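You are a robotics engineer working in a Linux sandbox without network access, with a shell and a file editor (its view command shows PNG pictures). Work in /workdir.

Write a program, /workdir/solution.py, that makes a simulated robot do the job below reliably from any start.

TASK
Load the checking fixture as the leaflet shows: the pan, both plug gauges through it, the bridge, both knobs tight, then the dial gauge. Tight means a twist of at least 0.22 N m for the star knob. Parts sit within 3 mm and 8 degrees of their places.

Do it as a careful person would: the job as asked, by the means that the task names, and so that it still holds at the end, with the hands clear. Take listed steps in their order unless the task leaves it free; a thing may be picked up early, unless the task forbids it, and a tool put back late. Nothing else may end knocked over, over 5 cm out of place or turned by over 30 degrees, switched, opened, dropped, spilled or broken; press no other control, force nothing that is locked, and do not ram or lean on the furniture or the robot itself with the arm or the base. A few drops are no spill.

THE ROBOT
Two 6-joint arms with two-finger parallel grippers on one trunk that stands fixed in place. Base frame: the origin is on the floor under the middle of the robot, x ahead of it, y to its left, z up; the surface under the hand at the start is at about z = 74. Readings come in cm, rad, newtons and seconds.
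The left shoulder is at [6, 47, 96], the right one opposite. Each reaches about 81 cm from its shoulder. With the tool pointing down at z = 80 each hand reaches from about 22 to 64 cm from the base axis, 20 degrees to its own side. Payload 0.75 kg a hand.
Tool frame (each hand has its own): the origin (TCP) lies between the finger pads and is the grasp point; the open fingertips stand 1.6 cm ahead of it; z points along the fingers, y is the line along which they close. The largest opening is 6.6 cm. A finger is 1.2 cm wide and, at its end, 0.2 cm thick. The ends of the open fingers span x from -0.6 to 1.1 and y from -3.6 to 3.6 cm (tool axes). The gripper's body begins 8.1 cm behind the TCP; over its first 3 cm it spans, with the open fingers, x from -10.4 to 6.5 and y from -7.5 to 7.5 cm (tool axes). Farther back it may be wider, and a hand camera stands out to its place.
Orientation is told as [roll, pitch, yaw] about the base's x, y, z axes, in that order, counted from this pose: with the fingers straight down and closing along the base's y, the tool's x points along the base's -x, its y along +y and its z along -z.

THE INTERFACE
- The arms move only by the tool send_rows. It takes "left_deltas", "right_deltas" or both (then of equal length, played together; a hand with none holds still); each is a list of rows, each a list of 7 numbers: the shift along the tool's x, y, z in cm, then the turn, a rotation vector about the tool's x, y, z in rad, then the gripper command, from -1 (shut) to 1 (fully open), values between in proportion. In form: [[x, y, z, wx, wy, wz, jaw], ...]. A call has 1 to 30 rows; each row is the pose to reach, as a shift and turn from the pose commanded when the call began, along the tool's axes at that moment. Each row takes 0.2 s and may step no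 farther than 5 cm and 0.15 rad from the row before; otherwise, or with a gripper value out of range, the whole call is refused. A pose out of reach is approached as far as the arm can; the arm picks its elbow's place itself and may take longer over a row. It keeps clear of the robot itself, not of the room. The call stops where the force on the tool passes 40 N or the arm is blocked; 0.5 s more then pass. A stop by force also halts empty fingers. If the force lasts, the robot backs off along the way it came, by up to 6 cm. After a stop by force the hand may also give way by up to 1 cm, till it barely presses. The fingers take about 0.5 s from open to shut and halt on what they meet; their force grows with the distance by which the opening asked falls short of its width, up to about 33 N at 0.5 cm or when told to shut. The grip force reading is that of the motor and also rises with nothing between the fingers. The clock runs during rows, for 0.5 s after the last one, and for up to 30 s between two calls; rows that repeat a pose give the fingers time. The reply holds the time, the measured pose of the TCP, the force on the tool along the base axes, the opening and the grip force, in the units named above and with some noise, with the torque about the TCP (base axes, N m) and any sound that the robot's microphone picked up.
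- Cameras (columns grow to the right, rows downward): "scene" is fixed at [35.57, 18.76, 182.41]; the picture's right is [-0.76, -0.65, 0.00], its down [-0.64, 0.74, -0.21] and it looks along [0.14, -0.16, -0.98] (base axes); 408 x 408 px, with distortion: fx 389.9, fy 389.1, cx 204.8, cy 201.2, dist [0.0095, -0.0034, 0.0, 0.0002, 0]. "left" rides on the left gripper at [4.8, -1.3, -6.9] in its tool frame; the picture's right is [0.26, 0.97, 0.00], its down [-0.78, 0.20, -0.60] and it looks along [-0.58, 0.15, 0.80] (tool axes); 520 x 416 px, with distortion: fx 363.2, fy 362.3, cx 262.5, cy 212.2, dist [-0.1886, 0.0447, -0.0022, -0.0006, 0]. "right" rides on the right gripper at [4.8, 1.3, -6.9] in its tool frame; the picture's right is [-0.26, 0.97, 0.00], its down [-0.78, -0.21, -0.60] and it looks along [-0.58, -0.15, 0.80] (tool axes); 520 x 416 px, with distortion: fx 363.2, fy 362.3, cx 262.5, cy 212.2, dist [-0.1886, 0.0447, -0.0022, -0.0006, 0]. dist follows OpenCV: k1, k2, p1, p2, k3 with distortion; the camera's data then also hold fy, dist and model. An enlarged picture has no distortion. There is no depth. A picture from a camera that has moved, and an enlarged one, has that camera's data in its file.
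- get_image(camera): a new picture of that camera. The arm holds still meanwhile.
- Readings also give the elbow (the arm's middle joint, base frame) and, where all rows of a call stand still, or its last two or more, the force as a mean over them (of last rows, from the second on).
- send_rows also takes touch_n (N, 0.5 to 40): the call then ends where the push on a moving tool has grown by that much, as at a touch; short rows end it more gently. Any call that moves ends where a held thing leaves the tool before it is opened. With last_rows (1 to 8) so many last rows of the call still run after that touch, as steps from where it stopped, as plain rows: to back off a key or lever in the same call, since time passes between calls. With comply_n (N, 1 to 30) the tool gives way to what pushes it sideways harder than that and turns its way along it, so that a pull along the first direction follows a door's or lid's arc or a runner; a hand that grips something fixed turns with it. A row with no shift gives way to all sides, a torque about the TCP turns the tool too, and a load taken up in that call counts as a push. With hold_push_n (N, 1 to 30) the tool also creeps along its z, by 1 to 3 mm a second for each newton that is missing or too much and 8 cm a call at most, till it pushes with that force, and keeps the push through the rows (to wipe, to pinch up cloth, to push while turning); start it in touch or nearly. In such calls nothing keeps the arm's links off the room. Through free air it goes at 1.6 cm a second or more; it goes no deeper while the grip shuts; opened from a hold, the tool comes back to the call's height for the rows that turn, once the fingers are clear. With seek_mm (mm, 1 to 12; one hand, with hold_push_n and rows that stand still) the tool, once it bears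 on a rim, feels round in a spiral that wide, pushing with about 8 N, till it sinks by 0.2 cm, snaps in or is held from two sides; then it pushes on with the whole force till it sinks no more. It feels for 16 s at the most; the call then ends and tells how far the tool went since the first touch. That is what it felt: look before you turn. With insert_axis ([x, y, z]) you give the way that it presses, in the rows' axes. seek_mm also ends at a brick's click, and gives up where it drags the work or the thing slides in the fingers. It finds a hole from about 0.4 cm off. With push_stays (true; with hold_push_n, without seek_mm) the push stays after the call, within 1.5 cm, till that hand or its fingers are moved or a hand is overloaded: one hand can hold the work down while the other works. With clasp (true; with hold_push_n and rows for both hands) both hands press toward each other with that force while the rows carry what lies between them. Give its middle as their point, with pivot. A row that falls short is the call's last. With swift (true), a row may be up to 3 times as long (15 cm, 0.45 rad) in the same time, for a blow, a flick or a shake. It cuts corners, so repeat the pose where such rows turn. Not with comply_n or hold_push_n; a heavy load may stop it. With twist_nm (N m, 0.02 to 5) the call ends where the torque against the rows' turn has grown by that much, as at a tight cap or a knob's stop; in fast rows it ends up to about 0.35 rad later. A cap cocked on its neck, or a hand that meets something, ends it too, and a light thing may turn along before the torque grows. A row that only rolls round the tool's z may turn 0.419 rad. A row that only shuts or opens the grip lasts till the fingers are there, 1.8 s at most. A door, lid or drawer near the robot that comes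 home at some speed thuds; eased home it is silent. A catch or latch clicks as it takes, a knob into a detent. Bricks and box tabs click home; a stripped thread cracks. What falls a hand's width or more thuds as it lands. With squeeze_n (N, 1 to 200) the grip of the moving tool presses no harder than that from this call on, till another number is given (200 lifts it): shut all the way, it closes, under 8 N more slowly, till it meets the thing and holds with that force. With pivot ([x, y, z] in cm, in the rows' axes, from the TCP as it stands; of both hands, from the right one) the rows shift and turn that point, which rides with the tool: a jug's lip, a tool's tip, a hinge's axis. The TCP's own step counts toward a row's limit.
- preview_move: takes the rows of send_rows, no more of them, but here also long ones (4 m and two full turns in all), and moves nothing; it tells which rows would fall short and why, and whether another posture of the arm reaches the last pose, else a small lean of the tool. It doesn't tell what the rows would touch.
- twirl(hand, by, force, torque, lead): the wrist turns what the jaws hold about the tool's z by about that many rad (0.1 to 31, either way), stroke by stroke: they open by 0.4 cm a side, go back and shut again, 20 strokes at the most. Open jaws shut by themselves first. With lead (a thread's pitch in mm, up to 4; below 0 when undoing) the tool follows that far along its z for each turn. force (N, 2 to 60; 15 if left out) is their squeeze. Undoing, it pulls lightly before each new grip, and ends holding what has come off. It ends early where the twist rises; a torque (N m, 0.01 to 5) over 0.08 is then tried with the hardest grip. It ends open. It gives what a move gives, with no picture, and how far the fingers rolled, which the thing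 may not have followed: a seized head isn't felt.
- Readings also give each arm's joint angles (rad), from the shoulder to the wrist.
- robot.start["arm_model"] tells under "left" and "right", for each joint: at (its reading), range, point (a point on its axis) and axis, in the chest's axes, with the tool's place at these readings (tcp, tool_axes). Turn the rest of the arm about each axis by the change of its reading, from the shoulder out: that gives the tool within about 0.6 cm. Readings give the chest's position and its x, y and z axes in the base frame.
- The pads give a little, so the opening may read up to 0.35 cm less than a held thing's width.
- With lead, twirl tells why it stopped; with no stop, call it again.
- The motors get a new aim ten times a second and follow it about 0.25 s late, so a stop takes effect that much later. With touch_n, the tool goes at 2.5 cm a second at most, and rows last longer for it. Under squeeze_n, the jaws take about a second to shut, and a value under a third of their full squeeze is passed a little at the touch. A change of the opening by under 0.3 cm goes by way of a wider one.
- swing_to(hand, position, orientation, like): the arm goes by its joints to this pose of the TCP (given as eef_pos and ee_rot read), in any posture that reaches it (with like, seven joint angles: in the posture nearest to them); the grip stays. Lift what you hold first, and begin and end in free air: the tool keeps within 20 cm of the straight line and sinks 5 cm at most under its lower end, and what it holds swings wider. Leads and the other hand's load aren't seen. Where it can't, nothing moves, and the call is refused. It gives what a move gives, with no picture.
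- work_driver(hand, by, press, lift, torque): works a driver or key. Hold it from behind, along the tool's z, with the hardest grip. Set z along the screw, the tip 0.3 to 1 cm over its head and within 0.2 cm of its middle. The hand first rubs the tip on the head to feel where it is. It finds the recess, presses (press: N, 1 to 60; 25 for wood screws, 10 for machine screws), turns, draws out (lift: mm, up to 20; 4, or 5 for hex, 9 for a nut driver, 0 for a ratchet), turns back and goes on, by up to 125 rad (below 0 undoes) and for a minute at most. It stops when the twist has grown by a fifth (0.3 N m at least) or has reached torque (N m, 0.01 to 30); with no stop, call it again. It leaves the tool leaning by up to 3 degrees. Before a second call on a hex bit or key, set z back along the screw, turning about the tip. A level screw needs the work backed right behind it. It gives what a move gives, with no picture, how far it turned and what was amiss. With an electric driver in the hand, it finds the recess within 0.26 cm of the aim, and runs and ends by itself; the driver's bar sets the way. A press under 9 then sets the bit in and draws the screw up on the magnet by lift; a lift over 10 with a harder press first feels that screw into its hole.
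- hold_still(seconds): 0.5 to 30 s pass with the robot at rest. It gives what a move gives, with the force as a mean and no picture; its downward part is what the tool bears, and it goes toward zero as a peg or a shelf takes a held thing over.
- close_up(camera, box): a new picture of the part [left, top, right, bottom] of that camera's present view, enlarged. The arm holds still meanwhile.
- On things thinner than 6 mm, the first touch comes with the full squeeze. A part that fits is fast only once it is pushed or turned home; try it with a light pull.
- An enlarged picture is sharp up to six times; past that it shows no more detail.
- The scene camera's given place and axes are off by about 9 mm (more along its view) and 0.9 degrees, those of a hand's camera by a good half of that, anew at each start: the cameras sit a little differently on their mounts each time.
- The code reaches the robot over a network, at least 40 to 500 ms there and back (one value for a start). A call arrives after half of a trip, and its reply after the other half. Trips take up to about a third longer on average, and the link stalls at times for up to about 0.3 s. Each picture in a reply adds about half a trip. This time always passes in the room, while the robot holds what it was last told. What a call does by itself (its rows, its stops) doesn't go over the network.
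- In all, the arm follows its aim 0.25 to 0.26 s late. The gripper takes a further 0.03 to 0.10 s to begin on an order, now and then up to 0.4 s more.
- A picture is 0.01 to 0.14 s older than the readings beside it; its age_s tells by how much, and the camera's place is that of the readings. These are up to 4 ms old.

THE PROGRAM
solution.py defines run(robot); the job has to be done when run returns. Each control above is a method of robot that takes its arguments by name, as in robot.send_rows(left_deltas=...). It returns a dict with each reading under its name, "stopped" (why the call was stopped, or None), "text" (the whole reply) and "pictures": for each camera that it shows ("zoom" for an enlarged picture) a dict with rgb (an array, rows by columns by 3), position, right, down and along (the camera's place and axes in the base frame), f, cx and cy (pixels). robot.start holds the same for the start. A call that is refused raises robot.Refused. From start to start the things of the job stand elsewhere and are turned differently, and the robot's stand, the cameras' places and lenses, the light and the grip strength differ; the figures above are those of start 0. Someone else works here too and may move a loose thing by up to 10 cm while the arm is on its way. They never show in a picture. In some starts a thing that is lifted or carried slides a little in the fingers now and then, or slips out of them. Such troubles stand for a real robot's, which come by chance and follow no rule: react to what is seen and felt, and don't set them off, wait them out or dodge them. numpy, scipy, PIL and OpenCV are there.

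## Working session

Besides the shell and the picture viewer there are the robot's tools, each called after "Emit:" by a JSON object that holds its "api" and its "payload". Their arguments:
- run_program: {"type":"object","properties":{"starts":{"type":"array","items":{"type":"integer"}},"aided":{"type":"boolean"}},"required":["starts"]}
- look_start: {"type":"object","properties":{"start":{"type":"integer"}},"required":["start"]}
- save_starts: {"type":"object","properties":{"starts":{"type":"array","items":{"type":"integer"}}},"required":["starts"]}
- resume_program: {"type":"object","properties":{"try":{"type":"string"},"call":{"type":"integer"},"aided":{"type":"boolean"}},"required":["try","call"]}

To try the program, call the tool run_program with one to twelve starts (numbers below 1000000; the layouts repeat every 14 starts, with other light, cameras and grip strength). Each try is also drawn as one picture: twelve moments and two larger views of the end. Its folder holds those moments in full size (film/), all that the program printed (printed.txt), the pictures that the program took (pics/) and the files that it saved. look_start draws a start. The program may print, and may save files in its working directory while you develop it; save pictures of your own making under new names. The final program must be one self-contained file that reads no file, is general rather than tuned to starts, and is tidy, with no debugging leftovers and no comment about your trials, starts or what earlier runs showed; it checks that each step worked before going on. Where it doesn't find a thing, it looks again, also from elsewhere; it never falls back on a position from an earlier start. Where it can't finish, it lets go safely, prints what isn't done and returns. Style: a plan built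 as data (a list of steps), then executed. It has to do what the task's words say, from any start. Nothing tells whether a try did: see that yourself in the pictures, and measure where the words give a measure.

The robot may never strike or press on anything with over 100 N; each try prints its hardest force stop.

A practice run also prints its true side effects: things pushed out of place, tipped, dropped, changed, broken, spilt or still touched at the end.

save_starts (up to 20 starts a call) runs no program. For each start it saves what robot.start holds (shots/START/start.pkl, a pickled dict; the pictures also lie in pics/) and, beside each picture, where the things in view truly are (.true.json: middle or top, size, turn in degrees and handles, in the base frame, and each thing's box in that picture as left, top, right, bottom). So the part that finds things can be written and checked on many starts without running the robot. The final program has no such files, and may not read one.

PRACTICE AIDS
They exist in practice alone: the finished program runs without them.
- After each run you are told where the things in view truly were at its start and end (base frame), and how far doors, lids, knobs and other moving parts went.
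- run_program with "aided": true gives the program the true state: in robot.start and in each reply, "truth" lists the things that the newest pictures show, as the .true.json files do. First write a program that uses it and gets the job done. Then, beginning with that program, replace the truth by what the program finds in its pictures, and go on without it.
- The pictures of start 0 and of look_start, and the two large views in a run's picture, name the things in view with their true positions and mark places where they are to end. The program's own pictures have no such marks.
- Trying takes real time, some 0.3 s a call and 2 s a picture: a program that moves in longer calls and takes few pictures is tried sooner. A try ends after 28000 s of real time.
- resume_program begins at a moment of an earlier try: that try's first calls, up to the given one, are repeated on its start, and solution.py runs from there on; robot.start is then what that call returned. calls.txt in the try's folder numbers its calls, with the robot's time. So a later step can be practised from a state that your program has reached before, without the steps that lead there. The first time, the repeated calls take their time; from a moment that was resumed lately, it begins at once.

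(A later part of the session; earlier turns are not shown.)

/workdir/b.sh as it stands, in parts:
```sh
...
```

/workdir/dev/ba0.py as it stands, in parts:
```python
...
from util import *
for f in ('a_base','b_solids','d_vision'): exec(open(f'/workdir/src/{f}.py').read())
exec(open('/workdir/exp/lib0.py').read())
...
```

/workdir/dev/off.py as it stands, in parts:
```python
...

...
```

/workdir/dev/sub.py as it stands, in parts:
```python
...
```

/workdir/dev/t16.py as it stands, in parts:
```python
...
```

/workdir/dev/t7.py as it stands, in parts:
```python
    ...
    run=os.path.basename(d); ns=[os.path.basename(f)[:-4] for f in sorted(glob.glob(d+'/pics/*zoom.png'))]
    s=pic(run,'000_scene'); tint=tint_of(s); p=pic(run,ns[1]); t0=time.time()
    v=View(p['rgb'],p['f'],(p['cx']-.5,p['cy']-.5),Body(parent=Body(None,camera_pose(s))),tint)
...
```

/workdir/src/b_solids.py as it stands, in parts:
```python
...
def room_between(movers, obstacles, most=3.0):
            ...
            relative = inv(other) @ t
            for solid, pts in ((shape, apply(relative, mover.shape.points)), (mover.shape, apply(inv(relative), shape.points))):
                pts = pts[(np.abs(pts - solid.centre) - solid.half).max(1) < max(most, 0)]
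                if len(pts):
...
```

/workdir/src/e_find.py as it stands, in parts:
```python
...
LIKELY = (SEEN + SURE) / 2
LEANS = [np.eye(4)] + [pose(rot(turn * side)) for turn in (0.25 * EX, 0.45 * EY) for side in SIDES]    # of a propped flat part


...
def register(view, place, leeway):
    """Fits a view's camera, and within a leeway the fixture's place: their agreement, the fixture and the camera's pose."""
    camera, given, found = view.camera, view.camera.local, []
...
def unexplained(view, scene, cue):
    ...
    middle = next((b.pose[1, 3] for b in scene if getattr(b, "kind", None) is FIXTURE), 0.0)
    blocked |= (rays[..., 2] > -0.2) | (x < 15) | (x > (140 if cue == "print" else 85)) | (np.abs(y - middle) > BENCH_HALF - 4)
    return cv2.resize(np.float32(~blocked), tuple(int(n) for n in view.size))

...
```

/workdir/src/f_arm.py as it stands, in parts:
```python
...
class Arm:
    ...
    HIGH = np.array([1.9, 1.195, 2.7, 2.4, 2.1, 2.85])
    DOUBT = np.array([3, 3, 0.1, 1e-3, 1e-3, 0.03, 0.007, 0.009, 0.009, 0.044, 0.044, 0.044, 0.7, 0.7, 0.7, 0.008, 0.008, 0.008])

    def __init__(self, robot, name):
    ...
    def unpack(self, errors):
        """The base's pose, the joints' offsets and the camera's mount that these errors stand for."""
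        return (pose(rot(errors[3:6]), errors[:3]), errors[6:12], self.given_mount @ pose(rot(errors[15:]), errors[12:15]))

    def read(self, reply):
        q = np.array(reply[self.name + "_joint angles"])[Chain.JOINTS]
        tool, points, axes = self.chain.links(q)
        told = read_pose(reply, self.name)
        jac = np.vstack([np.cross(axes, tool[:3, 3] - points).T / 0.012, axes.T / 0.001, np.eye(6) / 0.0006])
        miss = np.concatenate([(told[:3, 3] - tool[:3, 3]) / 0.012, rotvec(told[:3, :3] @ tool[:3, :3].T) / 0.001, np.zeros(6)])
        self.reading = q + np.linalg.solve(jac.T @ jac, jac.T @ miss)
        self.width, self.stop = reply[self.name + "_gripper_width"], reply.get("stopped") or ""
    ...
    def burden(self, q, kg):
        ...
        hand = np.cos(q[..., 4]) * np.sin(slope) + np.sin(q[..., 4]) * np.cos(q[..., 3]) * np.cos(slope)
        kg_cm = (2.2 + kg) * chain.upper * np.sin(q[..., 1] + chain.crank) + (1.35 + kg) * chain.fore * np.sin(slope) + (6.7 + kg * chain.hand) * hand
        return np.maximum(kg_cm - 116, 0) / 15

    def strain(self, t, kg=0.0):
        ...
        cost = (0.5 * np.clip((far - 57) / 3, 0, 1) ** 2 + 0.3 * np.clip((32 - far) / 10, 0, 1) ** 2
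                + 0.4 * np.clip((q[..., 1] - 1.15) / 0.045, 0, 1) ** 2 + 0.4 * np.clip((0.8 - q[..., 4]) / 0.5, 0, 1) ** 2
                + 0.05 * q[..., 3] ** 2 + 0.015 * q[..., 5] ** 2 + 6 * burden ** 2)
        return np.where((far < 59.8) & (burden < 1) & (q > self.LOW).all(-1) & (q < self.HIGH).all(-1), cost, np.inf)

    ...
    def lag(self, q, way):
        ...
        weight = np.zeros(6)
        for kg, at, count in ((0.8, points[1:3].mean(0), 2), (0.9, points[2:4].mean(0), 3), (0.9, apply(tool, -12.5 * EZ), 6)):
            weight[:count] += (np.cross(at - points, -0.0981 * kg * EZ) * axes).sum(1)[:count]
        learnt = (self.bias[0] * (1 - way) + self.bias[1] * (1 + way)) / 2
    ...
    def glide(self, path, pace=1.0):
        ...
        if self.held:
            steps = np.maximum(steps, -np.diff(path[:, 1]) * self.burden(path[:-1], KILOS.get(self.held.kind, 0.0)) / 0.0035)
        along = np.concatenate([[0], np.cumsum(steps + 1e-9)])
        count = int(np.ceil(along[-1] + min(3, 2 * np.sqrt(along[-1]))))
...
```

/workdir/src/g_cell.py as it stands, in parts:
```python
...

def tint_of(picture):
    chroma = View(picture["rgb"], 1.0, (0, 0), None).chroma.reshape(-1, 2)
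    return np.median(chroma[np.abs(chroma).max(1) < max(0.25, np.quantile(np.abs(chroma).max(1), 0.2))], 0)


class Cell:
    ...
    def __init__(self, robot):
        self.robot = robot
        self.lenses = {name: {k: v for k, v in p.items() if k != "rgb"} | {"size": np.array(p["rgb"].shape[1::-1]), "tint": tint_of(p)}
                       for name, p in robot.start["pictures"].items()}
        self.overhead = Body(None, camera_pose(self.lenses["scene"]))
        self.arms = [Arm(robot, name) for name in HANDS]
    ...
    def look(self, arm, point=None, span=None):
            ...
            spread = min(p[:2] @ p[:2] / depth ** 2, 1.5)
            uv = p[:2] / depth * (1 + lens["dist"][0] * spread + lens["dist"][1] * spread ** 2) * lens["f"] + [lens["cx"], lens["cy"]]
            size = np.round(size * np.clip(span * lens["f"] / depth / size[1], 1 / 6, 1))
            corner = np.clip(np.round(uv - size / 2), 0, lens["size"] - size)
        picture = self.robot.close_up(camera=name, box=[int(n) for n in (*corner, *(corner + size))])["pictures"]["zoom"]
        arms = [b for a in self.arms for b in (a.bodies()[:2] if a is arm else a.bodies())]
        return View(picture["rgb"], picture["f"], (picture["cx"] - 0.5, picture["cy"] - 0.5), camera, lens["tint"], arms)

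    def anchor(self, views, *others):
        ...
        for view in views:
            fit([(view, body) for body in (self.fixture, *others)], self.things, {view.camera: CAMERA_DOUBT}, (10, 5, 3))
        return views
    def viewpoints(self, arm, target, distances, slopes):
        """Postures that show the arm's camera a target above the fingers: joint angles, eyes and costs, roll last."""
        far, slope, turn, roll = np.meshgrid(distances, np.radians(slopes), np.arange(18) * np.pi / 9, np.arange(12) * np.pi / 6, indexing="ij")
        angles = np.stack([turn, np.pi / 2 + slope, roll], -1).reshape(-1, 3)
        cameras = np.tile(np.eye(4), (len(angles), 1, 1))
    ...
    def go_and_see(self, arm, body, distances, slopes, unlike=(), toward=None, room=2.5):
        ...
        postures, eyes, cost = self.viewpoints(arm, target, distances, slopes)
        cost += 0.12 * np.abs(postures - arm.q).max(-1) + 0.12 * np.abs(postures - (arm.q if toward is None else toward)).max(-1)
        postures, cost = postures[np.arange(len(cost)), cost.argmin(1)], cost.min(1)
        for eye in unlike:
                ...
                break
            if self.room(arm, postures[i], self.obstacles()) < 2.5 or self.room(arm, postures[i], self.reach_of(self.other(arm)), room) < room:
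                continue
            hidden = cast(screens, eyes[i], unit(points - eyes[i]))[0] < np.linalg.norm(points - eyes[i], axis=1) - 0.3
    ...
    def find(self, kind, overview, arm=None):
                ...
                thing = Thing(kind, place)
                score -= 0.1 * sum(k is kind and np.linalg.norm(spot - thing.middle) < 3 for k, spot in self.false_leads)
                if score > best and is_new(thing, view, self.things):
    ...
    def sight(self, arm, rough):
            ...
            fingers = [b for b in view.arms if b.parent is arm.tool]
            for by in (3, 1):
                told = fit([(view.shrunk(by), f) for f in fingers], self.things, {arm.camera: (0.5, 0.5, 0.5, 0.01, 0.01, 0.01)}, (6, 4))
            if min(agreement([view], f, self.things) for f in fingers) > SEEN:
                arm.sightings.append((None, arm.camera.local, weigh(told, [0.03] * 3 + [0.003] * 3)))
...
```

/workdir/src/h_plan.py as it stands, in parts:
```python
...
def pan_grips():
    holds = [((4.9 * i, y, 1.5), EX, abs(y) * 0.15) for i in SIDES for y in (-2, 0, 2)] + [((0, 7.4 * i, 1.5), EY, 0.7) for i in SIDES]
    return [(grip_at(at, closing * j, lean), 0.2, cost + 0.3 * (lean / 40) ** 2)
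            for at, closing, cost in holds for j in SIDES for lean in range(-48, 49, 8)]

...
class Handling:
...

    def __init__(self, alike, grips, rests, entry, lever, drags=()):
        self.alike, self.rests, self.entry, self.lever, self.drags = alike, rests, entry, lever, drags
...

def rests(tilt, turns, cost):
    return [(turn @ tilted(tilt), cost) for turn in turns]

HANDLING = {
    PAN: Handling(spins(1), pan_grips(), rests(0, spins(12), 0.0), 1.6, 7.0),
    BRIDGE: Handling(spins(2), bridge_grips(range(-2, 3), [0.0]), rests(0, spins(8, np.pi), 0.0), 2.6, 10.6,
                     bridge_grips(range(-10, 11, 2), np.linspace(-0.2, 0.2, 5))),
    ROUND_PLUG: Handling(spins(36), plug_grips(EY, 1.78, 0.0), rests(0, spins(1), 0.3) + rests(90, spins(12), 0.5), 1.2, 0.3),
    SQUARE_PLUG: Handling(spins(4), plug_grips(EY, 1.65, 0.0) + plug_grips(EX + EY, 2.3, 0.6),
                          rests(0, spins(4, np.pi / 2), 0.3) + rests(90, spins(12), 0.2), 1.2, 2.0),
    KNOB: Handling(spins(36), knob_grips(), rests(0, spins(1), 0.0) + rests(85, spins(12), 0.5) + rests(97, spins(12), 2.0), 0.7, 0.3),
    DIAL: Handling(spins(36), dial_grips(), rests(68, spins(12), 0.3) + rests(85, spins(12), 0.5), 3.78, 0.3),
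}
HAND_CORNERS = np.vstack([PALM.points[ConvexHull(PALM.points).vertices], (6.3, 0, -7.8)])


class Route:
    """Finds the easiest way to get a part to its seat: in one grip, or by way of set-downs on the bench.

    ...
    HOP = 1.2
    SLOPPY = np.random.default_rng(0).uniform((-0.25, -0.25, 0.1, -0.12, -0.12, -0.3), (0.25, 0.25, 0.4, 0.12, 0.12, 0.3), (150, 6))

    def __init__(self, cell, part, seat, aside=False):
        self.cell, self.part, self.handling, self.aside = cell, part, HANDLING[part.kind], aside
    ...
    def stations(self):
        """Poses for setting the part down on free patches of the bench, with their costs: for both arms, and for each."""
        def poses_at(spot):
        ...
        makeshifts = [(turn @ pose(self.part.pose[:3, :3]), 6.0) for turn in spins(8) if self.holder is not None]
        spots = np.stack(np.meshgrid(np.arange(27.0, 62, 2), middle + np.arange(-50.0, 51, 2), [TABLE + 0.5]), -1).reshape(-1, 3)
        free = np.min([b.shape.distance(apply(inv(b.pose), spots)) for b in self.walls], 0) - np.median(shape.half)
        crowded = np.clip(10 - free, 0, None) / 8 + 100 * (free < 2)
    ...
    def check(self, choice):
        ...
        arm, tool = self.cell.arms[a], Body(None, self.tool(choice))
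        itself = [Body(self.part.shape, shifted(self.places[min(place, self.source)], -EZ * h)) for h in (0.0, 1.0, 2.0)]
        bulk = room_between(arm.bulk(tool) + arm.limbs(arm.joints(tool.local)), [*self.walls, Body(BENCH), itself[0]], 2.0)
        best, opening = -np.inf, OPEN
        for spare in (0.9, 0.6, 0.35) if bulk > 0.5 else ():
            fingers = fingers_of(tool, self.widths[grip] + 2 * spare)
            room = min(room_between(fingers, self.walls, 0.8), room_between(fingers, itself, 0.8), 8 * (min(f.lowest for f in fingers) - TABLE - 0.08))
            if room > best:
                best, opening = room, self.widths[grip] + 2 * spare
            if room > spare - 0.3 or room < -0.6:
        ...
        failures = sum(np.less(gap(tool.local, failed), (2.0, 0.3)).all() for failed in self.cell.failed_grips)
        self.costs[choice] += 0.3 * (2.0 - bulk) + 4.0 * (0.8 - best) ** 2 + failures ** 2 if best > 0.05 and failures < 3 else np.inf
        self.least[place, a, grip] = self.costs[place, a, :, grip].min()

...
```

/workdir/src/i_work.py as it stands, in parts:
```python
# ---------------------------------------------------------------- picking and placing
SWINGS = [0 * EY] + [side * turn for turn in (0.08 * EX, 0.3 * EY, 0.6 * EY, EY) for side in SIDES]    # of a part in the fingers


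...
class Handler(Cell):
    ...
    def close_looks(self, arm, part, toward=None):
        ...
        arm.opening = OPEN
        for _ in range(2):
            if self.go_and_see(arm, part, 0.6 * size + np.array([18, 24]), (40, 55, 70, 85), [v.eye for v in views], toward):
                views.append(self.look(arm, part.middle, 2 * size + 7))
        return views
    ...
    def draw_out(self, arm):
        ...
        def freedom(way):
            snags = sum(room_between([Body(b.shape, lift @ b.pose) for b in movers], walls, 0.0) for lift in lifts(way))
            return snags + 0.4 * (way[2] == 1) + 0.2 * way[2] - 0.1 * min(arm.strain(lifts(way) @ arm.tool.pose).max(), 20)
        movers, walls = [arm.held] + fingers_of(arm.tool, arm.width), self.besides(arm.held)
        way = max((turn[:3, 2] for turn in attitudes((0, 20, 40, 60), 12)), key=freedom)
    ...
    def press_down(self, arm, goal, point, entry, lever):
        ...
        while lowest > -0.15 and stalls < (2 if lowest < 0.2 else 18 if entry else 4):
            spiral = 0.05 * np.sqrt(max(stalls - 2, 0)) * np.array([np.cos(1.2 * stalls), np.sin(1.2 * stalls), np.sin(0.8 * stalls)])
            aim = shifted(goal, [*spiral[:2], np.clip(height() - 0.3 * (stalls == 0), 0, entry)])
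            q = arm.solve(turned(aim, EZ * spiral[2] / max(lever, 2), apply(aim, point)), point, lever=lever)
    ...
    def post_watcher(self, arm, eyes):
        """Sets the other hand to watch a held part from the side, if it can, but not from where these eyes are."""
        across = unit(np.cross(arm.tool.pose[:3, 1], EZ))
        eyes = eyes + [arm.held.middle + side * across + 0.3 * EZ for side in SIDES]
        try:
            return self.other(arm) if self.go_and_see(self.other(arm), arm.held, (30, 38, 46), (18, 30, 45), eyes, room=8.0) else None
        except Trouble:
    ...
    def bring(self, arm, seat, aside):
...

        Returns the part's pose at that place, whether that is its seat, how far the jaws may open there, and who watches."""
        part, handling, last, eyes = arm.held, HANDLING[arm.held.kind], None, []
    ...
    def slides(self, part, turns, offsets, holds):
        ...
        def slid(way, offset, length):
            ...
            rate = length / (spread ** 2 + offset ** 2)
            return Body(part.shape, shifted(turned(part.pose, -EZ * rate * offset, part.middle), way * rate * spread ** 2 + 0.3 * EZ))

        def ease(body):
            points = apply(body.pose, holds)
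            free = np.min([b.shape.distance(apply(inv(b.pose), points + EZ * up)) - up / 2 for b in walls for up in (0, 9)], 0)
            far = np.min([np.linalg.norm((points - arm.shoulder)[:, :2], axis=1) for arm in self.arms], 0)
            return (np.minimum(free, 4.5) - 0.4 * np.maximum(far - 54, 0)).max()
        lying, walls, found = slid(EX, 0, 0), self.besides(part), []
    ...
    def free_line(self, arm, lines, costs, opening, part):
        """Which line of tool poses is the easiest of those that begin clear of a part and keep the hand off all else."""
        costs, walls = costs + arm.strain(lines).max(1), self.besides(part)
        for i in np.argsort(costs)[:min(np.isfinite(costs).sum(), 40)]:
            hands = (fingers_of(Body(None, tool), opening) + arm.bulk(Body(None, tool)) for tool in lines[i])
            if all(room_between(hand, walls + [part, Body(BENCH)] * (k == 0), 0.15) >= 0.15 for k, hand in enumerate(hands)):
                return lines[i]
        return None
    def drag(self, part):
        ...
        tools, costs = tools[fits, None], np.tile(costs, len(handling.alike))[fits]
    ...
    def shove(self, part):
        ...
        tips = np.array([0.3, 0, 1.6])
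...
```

```bash
cd /workdir && cat > /tmp/e.py <<'E'
from sub import *
sub('b_solids','''            for solid, pts in ((shape, apply(relative, mover.shape.points)), (mover.shape, apply(inv(relative), shape.points))):
''','''            for solid, probe, into in ((shape, mover.shape, relative), (mover.shape, shape, inv(relative))):
                pts = apply(into, probe.points)
''')
sub('e_find','''LEANS = [np.eye(4)] + [pose(rot(turn * side)) for turn in (0.25 * EX, 0.45 * EY) for side in SIDES]    # of a propped flat part
''','''# the ways that a flat part may lean where it is propped on something
LEANS = [np.eye(4)] + [pose(rot(turn * side)) for turn in (0.25 * EX, 0.45 * EY) for side in SIDES]
''')
sub('e_find','''    """Fits a view's camera, and within a leeway the fixture's place: their agreement, the fixture and the camera's pose."""''',
'''    """Fits a view's camera, and within a leeway the fixture's place.

    Returns their agreement, the fixture and the camera's pose."""''')
sub('e_find','''    blocked |= (rays[..., 2] > -0.2) | (x < 15) | (x > (140 if cue == "print" else 85)) | (np.abs(y - middle) > BENCH_HALF - 4)
''','''    blocked |= (rays[..., 2] > -0.2) | (np.abs(y - middle) > BENCH_HALF - 4)
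    blocked |= (x < 15) | (x > (140 if cue == "print" else 85))
''')
sub('f_arm','''    DOUBT = np.array([3, 3, 0.1, 1e-3, 1e-3, 0.03, 0.007, 0.009, 0.009, 0.044, 0.044, 0.044, 0.7, 0.7, 0.7, 0.008, 0.008, 0.008])
''','''    DOUBT = np.array([3, 3, 0.1, 1e-3, 1e-3, 0.03,                  # how far off the base may be,
                      0.007, 0.009, 0.009, 0.044, 0.044, 0.044,     # the joints' readings
                      0.7, 0.7, 0.7, 0.008, 0.008, 0.008])          # and the camera's mount
''')
sub('f_arm','''        return (pose(rot(errors[3:6]), errors[:3]), errors[6:12], self.given_mount @ pose(rot(errors[15:]), errors[12:15]))
''','''        base, offsets, mount = errors.reshape(3, 6)
        return pose(rot(base[3:]), base[:3]), offsets, self.given_mount @ pose(rot(mount[3:]), mount[:3])
''')
sub('f_arm','''        miss = np.concatenate([(told[:3, 3] - tool[:3, 3]) / 0.012, rotvec(told[:3, :3] @ tool[:3, :3].T) / 0.001, np.zeros(6)])
''','''        shift, turn = told[:3, 3] - tool[:3, 3], rotvec(told[:3, :3] @ tool[:3, :3].T)
        miss = np.concatenate([shift / 0.012, turn / 0.001, np.zeros(6)])
''')
sub('f_arm','''    def read(self, reply):
''','''    def read(self, reply):
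        """Takes in a reply. Its joint angles are rounded, so they are sharpened by its tool pose."""
''')
sub('f_arm','''        kg_cm = (2.2 + kg) * chain.upper * np.sin(q[..., 1] + chain.crank) + (1.35 + kg) * chain.fore * np.sin(slope) + (6.7 + kg * chain.hand) * hand
''','''        kg_cm = ((2.2 + kg) * chain.upper * np.sin(q[..., 1] + chain.crank) + (1.35 + kg) * chain.fore * np.sin(slope)
                 + (6.7 + kg * chain.hand) * hand)
''')
sub('f_arm','''                + 0.4 * np.clip((q[..., 1] - 1.15) / 0.045, 0, 1) ** 2 + 0.4 * np.clip((0.8 - q[..., 4]) / 0.5, 0, 1) ** 2
''','''                + 0.4 * np.clip((q[..., 1] - 1.15) / 0.045, 0, 1) ** 2
                + 0.4 * np.clip((0.8 - q[..., 4]) / 0.5, 0, 1) ** 2
''')
sub('f_arm','''        for kg, at, count in ((0.8, points[1:3].mean(0), 2), (0.9, points[2:4].mean(0), 3), (0.9, apply(tool, -12.5 * EZ), 6)):
''','''        masses = ((0.8, points[1:3].mean(0), 2), (0.9, points[2:4].mean(0), 3), (0.9, apply(tool, -12.5 * EZ), 6))
        for kg, at, count in masses:
''')
sub('f_arm','''            steps = np.maximum(steps, -np.diff(path[:, 1]) * self.burden(path[:-1], KILOS.get(self.held.kind, 0.0)) / 0.0035)
''','''            burden = self.burden(path[:-1], KILOS.get(self.held.kind, 0.0))
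            steps = np.maximum(steps, -np.diff(path[:, 1]) * burden / 0.0035)
''')
sub('g_cell','''def tint_of(picture):
    chroma = View(picture["rgb"], 1.0, (0, 0), None).chroma.reshape(-1, 2)
    return np.median(chroma[np.abs(chroma).max(1) < max(0.25, np.quantile(np.abs(chroma).max(1), 0.2))], 0)
''','''def lens_of(picture):
    """A camera's data, with the size of its pictures and its colour cast."""
    chroma = View(picture["rgb"], 1.0, (0, 0), None).chroma.reshape(-1, 2)
    greys = chroma[np.abs(chroma).max(1) < max(0.25, np.quantile(np.abs(chroma).max(1), 0.2))]
    data = {key: value for key, value in picture.items() if key != "rgb"}
    return data | {"size": np.array(picture["rgb"].shape[1::-1]), "tint": np.median(greys, 0)}
''')
cut('g_cell','        self.lenses = {name:','        self.overhead =','''        self.lenses = {name: lens_of(picture) for name, picture in robot.start["pictures"].items()}
''')
sub('g_cell','''            uv = p[:2] / depth * (1 + lens["dist"][0] * spread + lens["dist"][1] * spread ** 2) * lens["f"] + [lens["cx"], lens["cy"]]
''','''            distortion = 1 + lens["dist"][0] * spread + lens["dist"][1] * spread ** 2
            uv = p[:2] / depth * distortion * lens["f"] + [lens["cx"], lens["cy"]]
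''')
sub('g_cell','''        picture = self.robot.close_up(camera=name, box=[int(n) for n in (*corner, *(corner + size))])["pictures"]["zoom"]
''','''        box = [int(n) for n in (*corner, *(corner + size))]
        zoom = self.robot.close_up(camera=name, box=box)["pictures"]["zoom"]
''')
sub('g_cell','''View(picture["rgb"], picture["f"], (picture["cx"] - 0.5, picture["cy"] - 0.5), camera''','''View(zoom["rgb"], zoom["f"], (zoom["cx"] - 0.5, zoom["cy"] - 0.5), camera''')
sub('g_cell','''            fit([(view, body) for body in (self.fixture, *others)], self.things, {view.camera: CAMERA_DOUBT}, (10, 5, 3))''','''            fit([(view, body) for body in (self.fixture, *others)], self.things, {view.camera: CAMERA_DOUBT})''')
sub('g_cell','''        far, slope, turn, roll = np.meshgrid(distances, np.radians(slopes), np.arange(18) * np.pi / 9, np.arange(12) * np.pi / 6, indexing="ij")
''','''        turns, rolls = np.arange(18) * np.pi / 9, np.arange(12) * np.pi / 6
        far, slope, turn, roll = np.meshgrid(distances, np.radians(slopes), turns, rolls, indexing="ij")
''')
sub('g_cell','''        cost += 0.12 * np.abs(postures - arm.q).max(-1) + 0.12 * np.abs(postures - (arm.q if toward is None else toward)).max(-1)
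''','''        cost += sum(0.12 * np.abs(postures - q).max(-1) for q in (arm.q, arm.q if toward is None else toward))
''')
sub('g_cell','''            if self.room(arm, postures[i], self.obstacles()) < 2.5 or self.room(arm, postures[i], self.reach_of(self.other(arm)), room) < room:
''','''            if (self.room(arm, postures[i], self.obstacles()) < 2.5
                    or self.room(arm, postures[i], self.reach_of(self.other(arm)), room) < room):
''')
sub('g_cell','''                score -= 0.1 * sum(k is kind and np.linalg.norm(spot - thing.middle) < 3 for k, spot in self.false_leads)''','''                score -= 0.1 * sum(k is kind and np.linalg.norm(at - thing.middle) < 3 for k, at in self.false_leads)''')
sub('g_cell','''            for by in (3, 1):
                told = fit([(view.shrunk(by), f) for f in fingers], self.things, {arm.camera: (0.5, 0.5, 0.5, 0.01, 0.01, 0.01)}, (6, 4))
''','''            free = {arm.camera: (0.5, 0.5, 0.5, 0.01, 0.01, 0.01)}
            for by in (3, 1):
                told = fit([(view.shrunk(by), f) for f in fingers], self.things, free, (6, 4))
''')
sub('h_plan','''    holds = [((4.9 * i, y, 1.5), EX, abs(y) * 0.15) for i in SIDES for y in (-2, 0, 2)] + [((0, 7.4 * i, 1.5), EY, 0.7) for i in SIDES]
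''','''    holds = [((4.9 * i, y, 1.5), EX, abs(y) * 0.15) for i in SIDES for y in (-2, 0, 2)]
    holds += [((0, 7.4 * i, 1.5), EY, 0.7) for i in SIDES]
''')
cut('h_plan','HANDLING = {','HAND_CORNERS','''HANDLING = {
    PAN: Handling(spins(1), pan_grips(), entry=1.6, lever=7.0, rests=laid(0, spins(12), 0.0)),
    BRIDGE: Handling(spins(2), bridge_grips(range(-2, 3), [0.0]), entry=2.6, lever=10.6,
                     rests=laid(0, spins(8, np.pi), 0.0),
                     drags=bridge_grips(range(-10, 11, 2), np.linspace(-0.2, 0.2, 5))),
    ROUND_PLUG: Handling(spins(36), plug_grips(EY, 1.78, 0.0), entry=1.2, lever=0.3,
                         rests=laid(0, spins(1), 0.3) + laid(90, spins(12), 0.5)),
    SQUARE_PLUG: Handling(spins(4), plug_grips(EY, 1.65, 0.0) + plug_grips(EX + EY, 2.3, 0.6), entry=1.2, lever=2.0,
                          rests=laid(0, spins(4, np.pi / 2), 0.3) + laid(90, spins(12), 0.2)),
    KNOB: Handling(spins(36), knob_grips(), entry=0.7, lever=0.3,
                   rests=laid(0, spins(1), 0.0) + laid(85, spins(12), 0.5) + laid(97, spins(12), 2.0)),
    DIAL: Handling(spins(36), dial_grips(), entry=3.78, lever=0.3,
                   rests=laid(68, spins(12), 0.3) + laid(85, spins(12), 0.5)),
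}
''')
sub('h_plan','def rests(tilt, turns, cost):','def laid(tilt, turns, cost):')
sub('h_plan','def __init__(self, alike, grips, rests, entry, lever, drags=()):','def __init__(self, alike, grips, entry, lever, rests, drags=()):')
sub('h_plan','''    SLOPPY = np.random.default_rng(0).uniform((-0.25, -0.25, 0.1, -0.12, -0.12, -0.3), (0.25, 0.25, 0.4, 0.12, 0.12, 0.3), (150, 6))
''','''    SLOPPY = np.random.default_rng(0).uniform((-0.25, -0.25, 0.1, -0.12, -0.12, -0.3),
                                              (0.25, 0.25, 0.4, 0.12, 0.12, 0.3), (150, 6))
''')
sub('h_plan','''"""Poses for setting the part down on free patches of the bench, with their costs: for both arms, and for each."""''','''"""Poses and costs for setting the part down on free patches of the bench: for both arms, and for each."""''')
sub('h_plan','''        spots = np.stack(np.meshgrid(np.arange(27.0, 62, 2), middle + np.arange(-50.0, 51, 2), [TABLE + 0.5]), -1).reshape(-1, 3)
''','''        spots = np.array([(x, middle + y, TABLE + 0.5) for y in range(-50, 51, 2) for x in range(27, 62, 2)])
''')
sub('h_plan','''        itself = [Body(self.part.shape, shifted(self.places[min(place, self.source)], -EZ * h)) for h in (0.0, 1.0, 2.0)]
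        bulk = room_between(arm.bulk(tool) + arm.limbs(arm.joints(tool.local)), [*self.walls, Body(BENCH), itself[0]], 2.0)
''','''        itself = [Body(self.part.shape, shifted(self.places[min(place, self.source)], -EZ * h)) for h in range(3)]
        solids = arm.bulk(tool) + arm.limbs(arm.joints(tool.local))
        bulk = room_between(solids, [*self.walls, Body(BENCH), itself[0]], 2.0)
''')
sub('h_plan','''            room = min(room_between(fingers, self.walls, 0.8), room_between(fingers, itself, 0.8), 8 * (min(f.lowest for f in fingers) - TABLE - 0.08))
''','''            room = min(room_between(fingers, self.walls, 0.8), room_between(fingers, itself, 0.8),
                       8 * (min(f.lowest for f in fingers) - TABLE - 0.08))
''')
sub('h_plan','''        self.costs[choice] += 0.3 * (2.0 - bulk) + 4.0 * (0.8 - best) ** 2 + failures ** 2 if best > 0.05 and failures < 3 else np.inf
''','''        usable = best > 0.05 and failures < 3
        self.costs[choice] += 0.3 * (2.0 - bulk) + 4.0 * (0.8 - best) ** 2 + failures ** 2 if usable else np.inf
''')
sub('i_work','''SWINGS = [0 * EY] + [side * turn for turn in (0.08 * EX, 0.3 * EY, 0.6 * EY, EY) for side in SIDES]    # of a part in the fingers
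''','''# the ways that a part may have swung in the fingers
SWINGS = [0 * EY] + [side * turn for turn in (0.08 * EX, 0.3 * EY, 0.6 * EY, EY) for side in SIDES]
''')
sub('i_work','''        for _ in range(2):
            if self.go_and_see(arm, part, 0.6 * size + np.array([18, 24]), (40, 55, 70, 85), [v.eye for v in views], toward):
''','''        distances = 0.6 * size + np.array([18, 24])
        for _ in range(2):
            if self.go_and_see(arm, part, distances, (40, 55, 70, 85), [v.eye for v in views], toward):
''')
sub('i_work','''            return snags + 0.4 * (way[2] == 1) + 0.2 * way[2] - 0.1 * min(arm.strain(lifts(way) @ arm.tool.pose).max(), 20)
''','''            strain = min(arm.strain(lifts(way) @ arm.tool.pose).max(), 20)
            return snags + 0.4 * (way[2] == 1) + 0.2 * way[2] - 0.1 * strain
''')
sub('i_work','''            spiral = 0.05 * np.sqrt(max(stalls - 2, 0)) * np.array([np.cos(1.2 * stalls), np.sin(1.2 * stalls), np.sin(0.8 * stalls)])
''','''            radius = 0.05 * np.sqrt(max(stalls - 2, 0))
            spiral = radius * np.array([np.cos(1.2 * stalls), np.sin(1.2 * stalls), np.sin(0.8 * stalls)])
''')
sub('i_work','''        across = unit(np.cross(arm.tool.pose[:3, 1], EZ))
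''','''        other, across = self.other(arm), unit(np.cross(arm.tool.pose[:3, 1], EZ))
''')
sub('i_work','''return self.other(arm) if self.go_and_see(self.other(arm), arm.held,''','''return other if self.go_and_see(other, arm.held,''')
sub('i_work','''Returns the part's pose at that place, whether that is its seat, how far the jaws may open there, and who watches."""''','''Returns the part's pose there, whether that is its seat, how far the jaws may open there, and who watches."""''')
sub('i_work','''            return Body(part.shape, shifted(turned(part.pose, -EZ * rate * offset, part.middle), way * rate * spread ** 2 + 0.3 * EZ))
''','''            swung = turned(part.pose, -EZ * rate * offset, part.middle)
            return Body(part.shape, shifted(swung, way * rate * spread ** 2 + 0.3 * EZ))
''')
sub('i_work','''            free = np.min([b.shape.distance(apply(inv(b.pose), points + EZ * up)) - up / 2 for b in walls for up in (0, 9)], 0)
''','''            free = np.min([b.shape.distance(apply(inv(b.pose), points + EZ * up)) - up / 2
                           for b in walls for up in (0, 9)], 0)
''')
sub('i_work','''"""Which line of tool poses is the easiest of those that begin clear of a part and keep the hand off all else."""''','''"""The easiest of the lines of tool poses that begin clear of a part and keep the hand off all else."""''')
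sub('i_work','''        for (way, _, length), arm in product(self.slides(part, part.pose @ spins(36), [0], [part.shape.centre]), self.arms):
''','''        slides = self.slides(part, part.pose @ spins(36), [0], [part.shape.centre])
        for (way, _, length), arm in product(slides, self.arms):
''')
sub('i_work','''        hands = np.array([s @ grip_at(0 * EZ, EY, lean) @ pose(p=PAD - tips) for s in spins(24) for lean in range(-56, 57, 8)])
''','''        hands = np.array([s @ grip_at(0 * EZ, EY, lean) @ pose(p=PAD - tips)
                          for s in spins(24) for lean in range(-56, 57, 8)])
''')
sub('i_work','''            steps = np.array([[pose(p=touch + way * s) for s in np.linspace(-run_up, min(length, 10) - 0.4, 6)] for run_up in (1.2, 2.2)])
            line = self.free_line(arm, (steps @ hands[:, None, None]).reshape(-1, 6, 4, 4), hands[:, 2, 2].repeat(2), 0.0, part)
''','''            steps = np.array([[pose(p=touch + way * s) for s in np.linspace(-run_up, min(length, 10) - 0.4, 6)]
                              for run_up in (1.2, 2.2)])
            lines = (steps @ hands[:, None, None]).reshape(-1, 6, 4, 4)
            line = self.free_line(arm, lines, hands[:, 2, 2].repeat(2), 0.0, part)
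''')
sub('j_job','''"""Searches the bench for a part. One that isn't there may have fallen into its seat, and is looked for there next."""''','''"""Searches the bench for a part. One that isn't there may have fallen into its seat: it is looked for there."""''')
sub('j_job','''"""The longest turn that a hand can give a knob: the arm, its tool's poses on the way, and the turn's axis in the tool."""''','''"""The longest turn that a hand can give a knob: the arm, its tool's poses, and the turn's axis in the tool."""''')
sub('j_job','''                runs, count = ndimage.label(np.isfinite(strain[1:] + strain[:-1]) & (np.abs(np.diff(q, axis=0)).max(1) < 0.5))
''','''                smooth = np.abs(np.diff(q, axis=0)).max(1) < 0.5
                runs, count = ndimage.label(np.isfinite(strain[1:] + strain[:-1]) & smooth)
''')
sub('j_job','''"""After a trouble: a part that has left the fingers has to be found anew, first of all in a seat right below."""''','''"""After a trouble: a part that has left the fingers has to be found anew, first in a seat right below."""''')
E
PYTHONPATH=dev python3 /tmp/e.py; ./b.sh; awk 'length>120{print FILENAME":"FNR":"$0}' src/*.py; cd dev; OMP_NUM_THREADS=1 python3 t16.py; sed -i 's/tint_of(s)/lens_of(s)["tint"]/' t7.py
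```

```text
src/i_work.py:296:            if all(room_between(hand, walls + [part, Body(BENCH)] * (k == 0), 0.15) >= 0.15 for k, hand in enumerate(hands)):
[0 0s] route star k 5.1 r@116(55,-53) lean51 a147 o1.8 c0.2 > r@116(55,-51) lean47 a50 o1.8 c0.8 > r@0(51,-12) lean50 a50 o1.8 c0.9
[0 0s] route star k 5.1 r@122(55,-51) lean51 a148 o1.8 c0.6 > r@122(55,-53) lean57 a40 o1.8 c0.9 > r@0(51,-12) lean40 a40 o1.8 c0.5
[0 0s] route star k 5.1 r@116(55,-53) lean51 a147 o1.8 c0.2 > r@116(55,-51) lean47 a50 o1.8 c0.8 > r@0(51,-12) lean50 a50 o1.8 c0.9
[0 0s] route star k 5.1 r@122(55,-51) lean51 a148 o1.8 c0.6 > r@122(55,-53) lean57 a40 o1.8 c0.9 > r@0(51,-12) lean40 a40 o1.8 c0.5
[0 0s] route star k 5.1 r@116(55,-53) lean51 a148 o1.8 c0.2 > r@116(55,-51) lean47 a50 o1.8 c0.8 > r@0(51,-12) lean50 a50 o1.8 c0.9
```

```bash
cd /workdir && cat > /tmp/e.py <<'E'
from sub import *
sub('i_work','''            hands = (fingers_of(Body(None, tool), opening) + arm.bulk(Body(None, tool)) for tool in lines[i])
            if all(room_between(hand, walls + [part, Body(BENCH)] * (k == 0), 0.15) >= 0.15 for k, hand in enumerate(hands)):
''','''            hands = [fingers_of(Body(None, tool), opening) + arm.bulk(Body(None, tool)) for tool in lines[i]]
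            if (room_between(hands[0], [part, Body(BENCH)], 0.15) >= 0.15
                    and all(room_between(hand, walls, 0.15) >= 0.15 for hand in hands)):
''')
E
PYTHONPATH=dev python3 /tmp/e.py; grep CHECKPOINT runs/028_start229/log.txt | tail -4; cat > exp/tight.py <<'E'
def run(robot):
    spy=start_dev(robot)
    try:
        job=restore()
        for name in ('left knob','right knob'):
            down=shifted(job.seat(name),-EZ*THREAD)
            arm,tools,axis=job.stroke(down[:3,3]+EZ*1.45)
            job.park(job.other(arm)); arm.opening=5.6
            job.travel(arm,arm.solve(shifted(tools[0],EZ*4.0),TIPS,arm.joints(tools[0])))
            arm.glide(arm.column(tools[0],TIPS,[3.0,2.0,1.0,0.3]),0.15); arm.settle(tools[0],TIPS,0.2)
            def state(tag):
                r=spy.hold_still(seconds=1.0); arm.read(r); tq=arm.twist
                r=spy.get_image(camera=arm.name)
                ks=[t for t in r['truth'] if 'knob' in t['name']]
                k=min(ks,key=lambda t:np.linalg.norm(np.array(t['centre'])-down[:3,3])) if ks else {}
                log(name,tag,f'roll {np.degrees(arm.q[5]):.1f} aim {np.degrees(arm.aim[5]):.1f} torque {tq:.3f} w {arm.width}',k.get('yaw'), k if tag=='open0' else '')
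                return tq
            step=arm.spin(axis,TIPS,0.02,0.03)[-1]-arm.aim; step=np.sign(step[5])*0.02*np.eye(6)[5]
            for i in range(3): arm.play([arm.aim+step]*2); state(f'open{i}')
            arm.set_jaws(0.0); state('shut')
            for i in range(14):
                arm.play([arm.aim+step*0.5]*2)
                if abs(state(i))>0.45: break
            arm.rest(); arm.set_jaws(5.6); job.rise(arm,5.0)
    except Exception:
        log(traceback.format_exc()); _print('CRASH')
E
./b.sh exp/tight.py
```

```text
[828 1767s] CHECKPOINT tighten the right knob
[868 1856s] CHECKPOINT tighten the left knob
[936 1972s] CHECKPOINT stand the dial gauge in the bridge
[941 1989s] CHECKPOINT check the loaded fixture
```

```bash
cd /workdir && echo /workdir/runs/028_start229/dbg/ck_0868.pkl > dev/resume.txt
```

```text
(no output)
```

Emit:
{"api": "resume_program", "payload": {"try": "028_start229", "call": 868, "aided": true}}

```text
start 229: the program ran to its end; ended at 2049 s after 124 calls; force stops 0; side effects: none; picture: runs/029_start229/film.png
truly, at the start (base frame, cm): cover pan middle [47.9, 23.6, 75.4], turned 60.0 degrees; round plug gauge middle [62.6, -32.8, 74.9], turned 95.0 degrees; square plug gauge middle [67.2, -25.0, 76.2], turned -20.0 degrees; clamp bridge middle [64.6, 9.3, 74.6], turned 84.0 degrees; dial gauge middle [39.5, -23.7, 75.3], turned 134.0 degrees; star knob middle [53.1, -34.0, 76.6], turned 133.0 degrees; star knob middle [47.2, -45.4, 75.2], turned -7.0 degrees
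truly, at the end (base frame, cm): cover pan middle [52.0, -6.0, 78.6], turned -90.0 degrees; round plug gauge middle [49.2, -1.5, 78.4], turned 18.0 degrees; square plug gauge middle [54.8, -10.5, 78.4], turned 0.0 degrees; clamp bridge middle [51.9, -6.1, 80.6], turned -90.0 degrees; dial gauge middle [39.5, -23.7, 75.3], turned 134.0 degrees; star knob middle [52.0, -16.6, 82.2], turned 131.0 degrees; star knob middle [52.0, 4.6, 82.2], turned 165.0 degrees; leaflet middle [81.4, -4.0, 87.3], turned -92.0 degrees
```

```bash
cd /workdir; cut -c1-400 runs/029_start229/log.txt
```

```text
[868 1856s] resumed {'time_s': 1856.3, 'left_eef_pos': [54.14, 13.0, 87.83], 'right_eef_pos': [17.45, -65.68, 101.91]} {'time_s': 1856.3, 'left_eef_pos': [54.13, 13.0, 87.83], 'right_eef_pos': [17.46, -65.69, 101.93]}
[868 1856s] stroke left 110 [0.28 0.   0.96] lean [20.2  21.96 19.87]
[871 1867s] settle 1 [-0.73  0.27  0.35]
[874 1870s] left knob open0 roll 60.8 aim 57.7 torque -0.008 w 5.59 171.0 {'name': 'star knob', 'centre': [52.0, 4.6, 82.2], 'size': [3.4, 3.4, 2.0], 'yaw': 171.0, 'tilt': 0, 'foot_top_z': [81.2, 83.2]}
[877 1874s] left knob open1 roll 60.0 aim 56.5 torque 0.052 w 5.59 171.0 
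[880 1878s] left knob open2 roll 58.4 aim 55.4 torque 0.025 w 5.59 171.0 
[883 1882s] left knob shut roll 58.3 aim 55.4 torque -0.099 w 3.24 171.0 
[886 1886s] left knob 0 roll 58.1 aim 54.8 torque 0.054 w 3.24 171.0 
[889 1891s] left knob 1 roll 57.9 aim 54.2 torque 0.110 w 3.24 171.0 
[892 1895s] left knob 2 roll 57.5 aim 53.7 torque 0.100 w 3.23 170.0 
[895 1899s] left knob 3 roll 56.9 aim 53.1 torque 0.134 w 3.23 170.0 
[898 1903s] left knob 4 roll 56.2 aim 52.5 torque 0.086 w 3.23 169.0 
[901 1907s] left knob 5 roll 56.0 aim 52.0 torque 0.157 w 3.23 169.0 
[904 1911s] left knob 6 roll 55.2 aim 51.4 torque 0.153 w 3.23 169.0 
[907 1915s] left knob 7 roll 55.0 aim 50.8 torque 0.164 w 3.23 168.0 
[910 1919s] left knob 8 roll 54.2 aim 50.2 torque 0.218 w 3.23 168.0 
[913 1923s] left knob 9 roll 53.7 aim 49.7 torque 0.225 w 3.23 167.0 
[916 1927s] left knob 10 roll 53.0 aim 49.1 torque 0.212 w 3.23 167.0 
[919 1932s] left knob 11 roll 52.7 aim 48.5 torque 0.169 w 3.23 167.0 
[922 1936s] left knob 12 roll 52.0 aim 47.9 torque 0.169 w 3.21 166.0 
[925 1940s] left knob 13 roll 51.5 aim 47.4 torque 0.190 w 3.21 166.0 
[928 1946s] stroke right 300 [0. 0. 1.] lean [0. 0. 0.]
[935 1970s] settle 3 [-0.02  0.5  -0.49]
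[938 1973s] right knob open0 roll -146.8 aim -149.6 torque 0.031 w 5.59 132.0 {'name': 'star knob', 'centre': [52.0, -16.6, 82.2], 'size': [3.4, 3.4, 2.0], 'yaw': 132.0, 'tilt': 0, 'foot_top_z': [81.2, 83.2]}
[941 1977s] right knob open1 roll -145.3 aim -148.5 torque 0.039 w 5.59 132.0 
[944 1981s] right knob open2 roll -144.6 aim -147.3 torque 0.027 w 5.59 132.0 
[947 1986s] right knob shut roll -144.1 aim -147.3 torque 0.052 w 3.19 132.0 
[950 1990s] right knob 0 roll -144.1 aim -146.7 torque 0.158 w 3.19 132.0 
[953 1994s] right knob 1 roll -143.7 aim -146.2 torque 0.193 w 3.19 132.0 
[956 1998s] right knob 2 roll -143.3 aim -145.6 torque 0.275 w 3.19 132.0 
[959 2002s] right knob 3 roll -142.8 aim -145.0 torque 0.280 w 3.19 132.0 
[962 2006s] right knob 4 roll -142.3 aim -144.4 torque 0.262 w 3.19 132.0 
[965 2010s] right knob 5 roll -141.8 aim -143.9 torque 0.244 w 3.21 132.0 
[968 2014s] right knob 6 roll -141.4 aim -143.3 torque 0.282 w 3.21 132.0 
[971 2018s] right knob 7 roll -141.0 aim -142.7 torque 0.349 w 3.21 132.0 
[974 2022s] right knob 8 roll -140.3 aim -142.1 torque 0.330 w 3.21 132.0 
[977 2026s] right knob 9 roll -139.9 aim -141.6 torque 0.326 w 3.21 132.0 
[980 2030s] right knob 10 roll -139.2 aim -141.0 torque 0.376 w 3.23 132.0 
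[983 2034s] right knob 11 roll -138.5 aim -140.4 torque 0.377 w 3.23 131.0 
[986 2038s] right knob 12 roll -138.1 aim -139.9 torque 0.294 w 3.23 131.0 
[989 2042s] right knob 13 roll -137.4 aim -139.3 torque 0.353 w 3.23 131.0 
```

```bash
cd /workdir && cat > exp/tight.py <<'E'
def run(robot):
    spy=start_dev(robot)
    try:
        job=restore()
        for name in ('left knob','right knob'):
            down=shifted(job.seat(name),-EZ*THREAD)
            arm,tools,axis=job.stroke(down[:3,3]+EZ*1.45)
            job.park(job.other(arm)); arm.opening=5.6
            job.travel(arm,arm.solve(shifted(tools[0],EZ*4.0),TIPS,arm.joints(tools[0])))
            arm.glide(arm.column(tools[0],TIPS,[3.0,2.0,1.0,0.3]),0.15); arm.settle(tools[0],TIPS,0.2)
            t0=arm.tool.pose
            def state(tag,pic=True):
                r=spy.last; T=r[arm.name+'_wrist_torque']; F=r[arm.name+'_wrist_force']; k={}
                if pic:
                    r=spy.get_image(camera=arm.name)
                    ks=[t for t in r['truth'] if 'knob' in t['name']]
                    k=min(ks,key=lambda t:np.linalg.norm(np.array(t['centre'])-down[:3,3])) if ks else {}
                log(name[0],tag,f'turn {-np.degrees(rotvec(arm.tool.pose[:3,:3]@t0[:3,:3].T)[2]):.1f} twist {arm.twist:.2f} T {T} F {F} w {arm.width}',k.get('yaw',''))
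            state('open'); arm.set_jaws(0.0); state('shut')
            for i,aim in enumerate(arm.spin(axis,TIPS,1.4,0.05)):
                arm.play([aim]*3); state(i,i<8 or i%3==0)
            arm.set_jaws(5.6); state('open'); job.rise(arm,5.0)
    except Exception:
        log(traceback.format_exc()); _print('CRASH')
E
./b.sh exp/tight.py
```

```text
(no output)
```

Emit:
{"api": "resume_program", "payload": {"try": "028_start229", "call": 868, "aided": true}}

```text
start 229: the program ran to its end; ended at 2019 s after 108 calls; force stops 0; side effects: none; picture: runs/030_start229/film.png
truly, at the start (base frame, cm): cover pan middle [47.9, 23.6, 75.4], turned 60.0 degrees; round plug gauge middle [62.6, -32.8, 74.9], turned 95.0 degrees; square plug gauge middle [67.2, -25.0, 76.2], turned -20.0 degrees; clamp bridge middle [64.6, 9.3, 74.6], turned 84.0 degrees; dial gauge middle [39.5, -23.7, 75.3], turned 134.0 degrees; star knob middle [53.1, -34.0, 76.6], turned 133.0 degrees; star knob middle [47.2, -45.4, 75.2], turned -7.0 degrees
truly, at the end (base frame, cm): cover pan middle [52.0, -6.0, 78.6], turned -90.0 degrees; round plug gauge middle [49.2, -1.5, 78.4], turned 18.0 degrees; square plug gauge middle [54.8, -10.5, 78.4], turned 0.0 degrees; clamp bridge middle [51.9, -6.1, 80.6], turned -90.0 degrees; dial gauge middle [39.5, -23.7, 75.3], turned 134.0 degrees; star knob middle [52.0, -16.6, 82.2], turned 131.0 degrees; star knob middle [52.0, 4.6, 82.2], turned 137.0 degrees; leaflet middle [81.4, -4.0, 87.3], turned -92.0 degrees
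```

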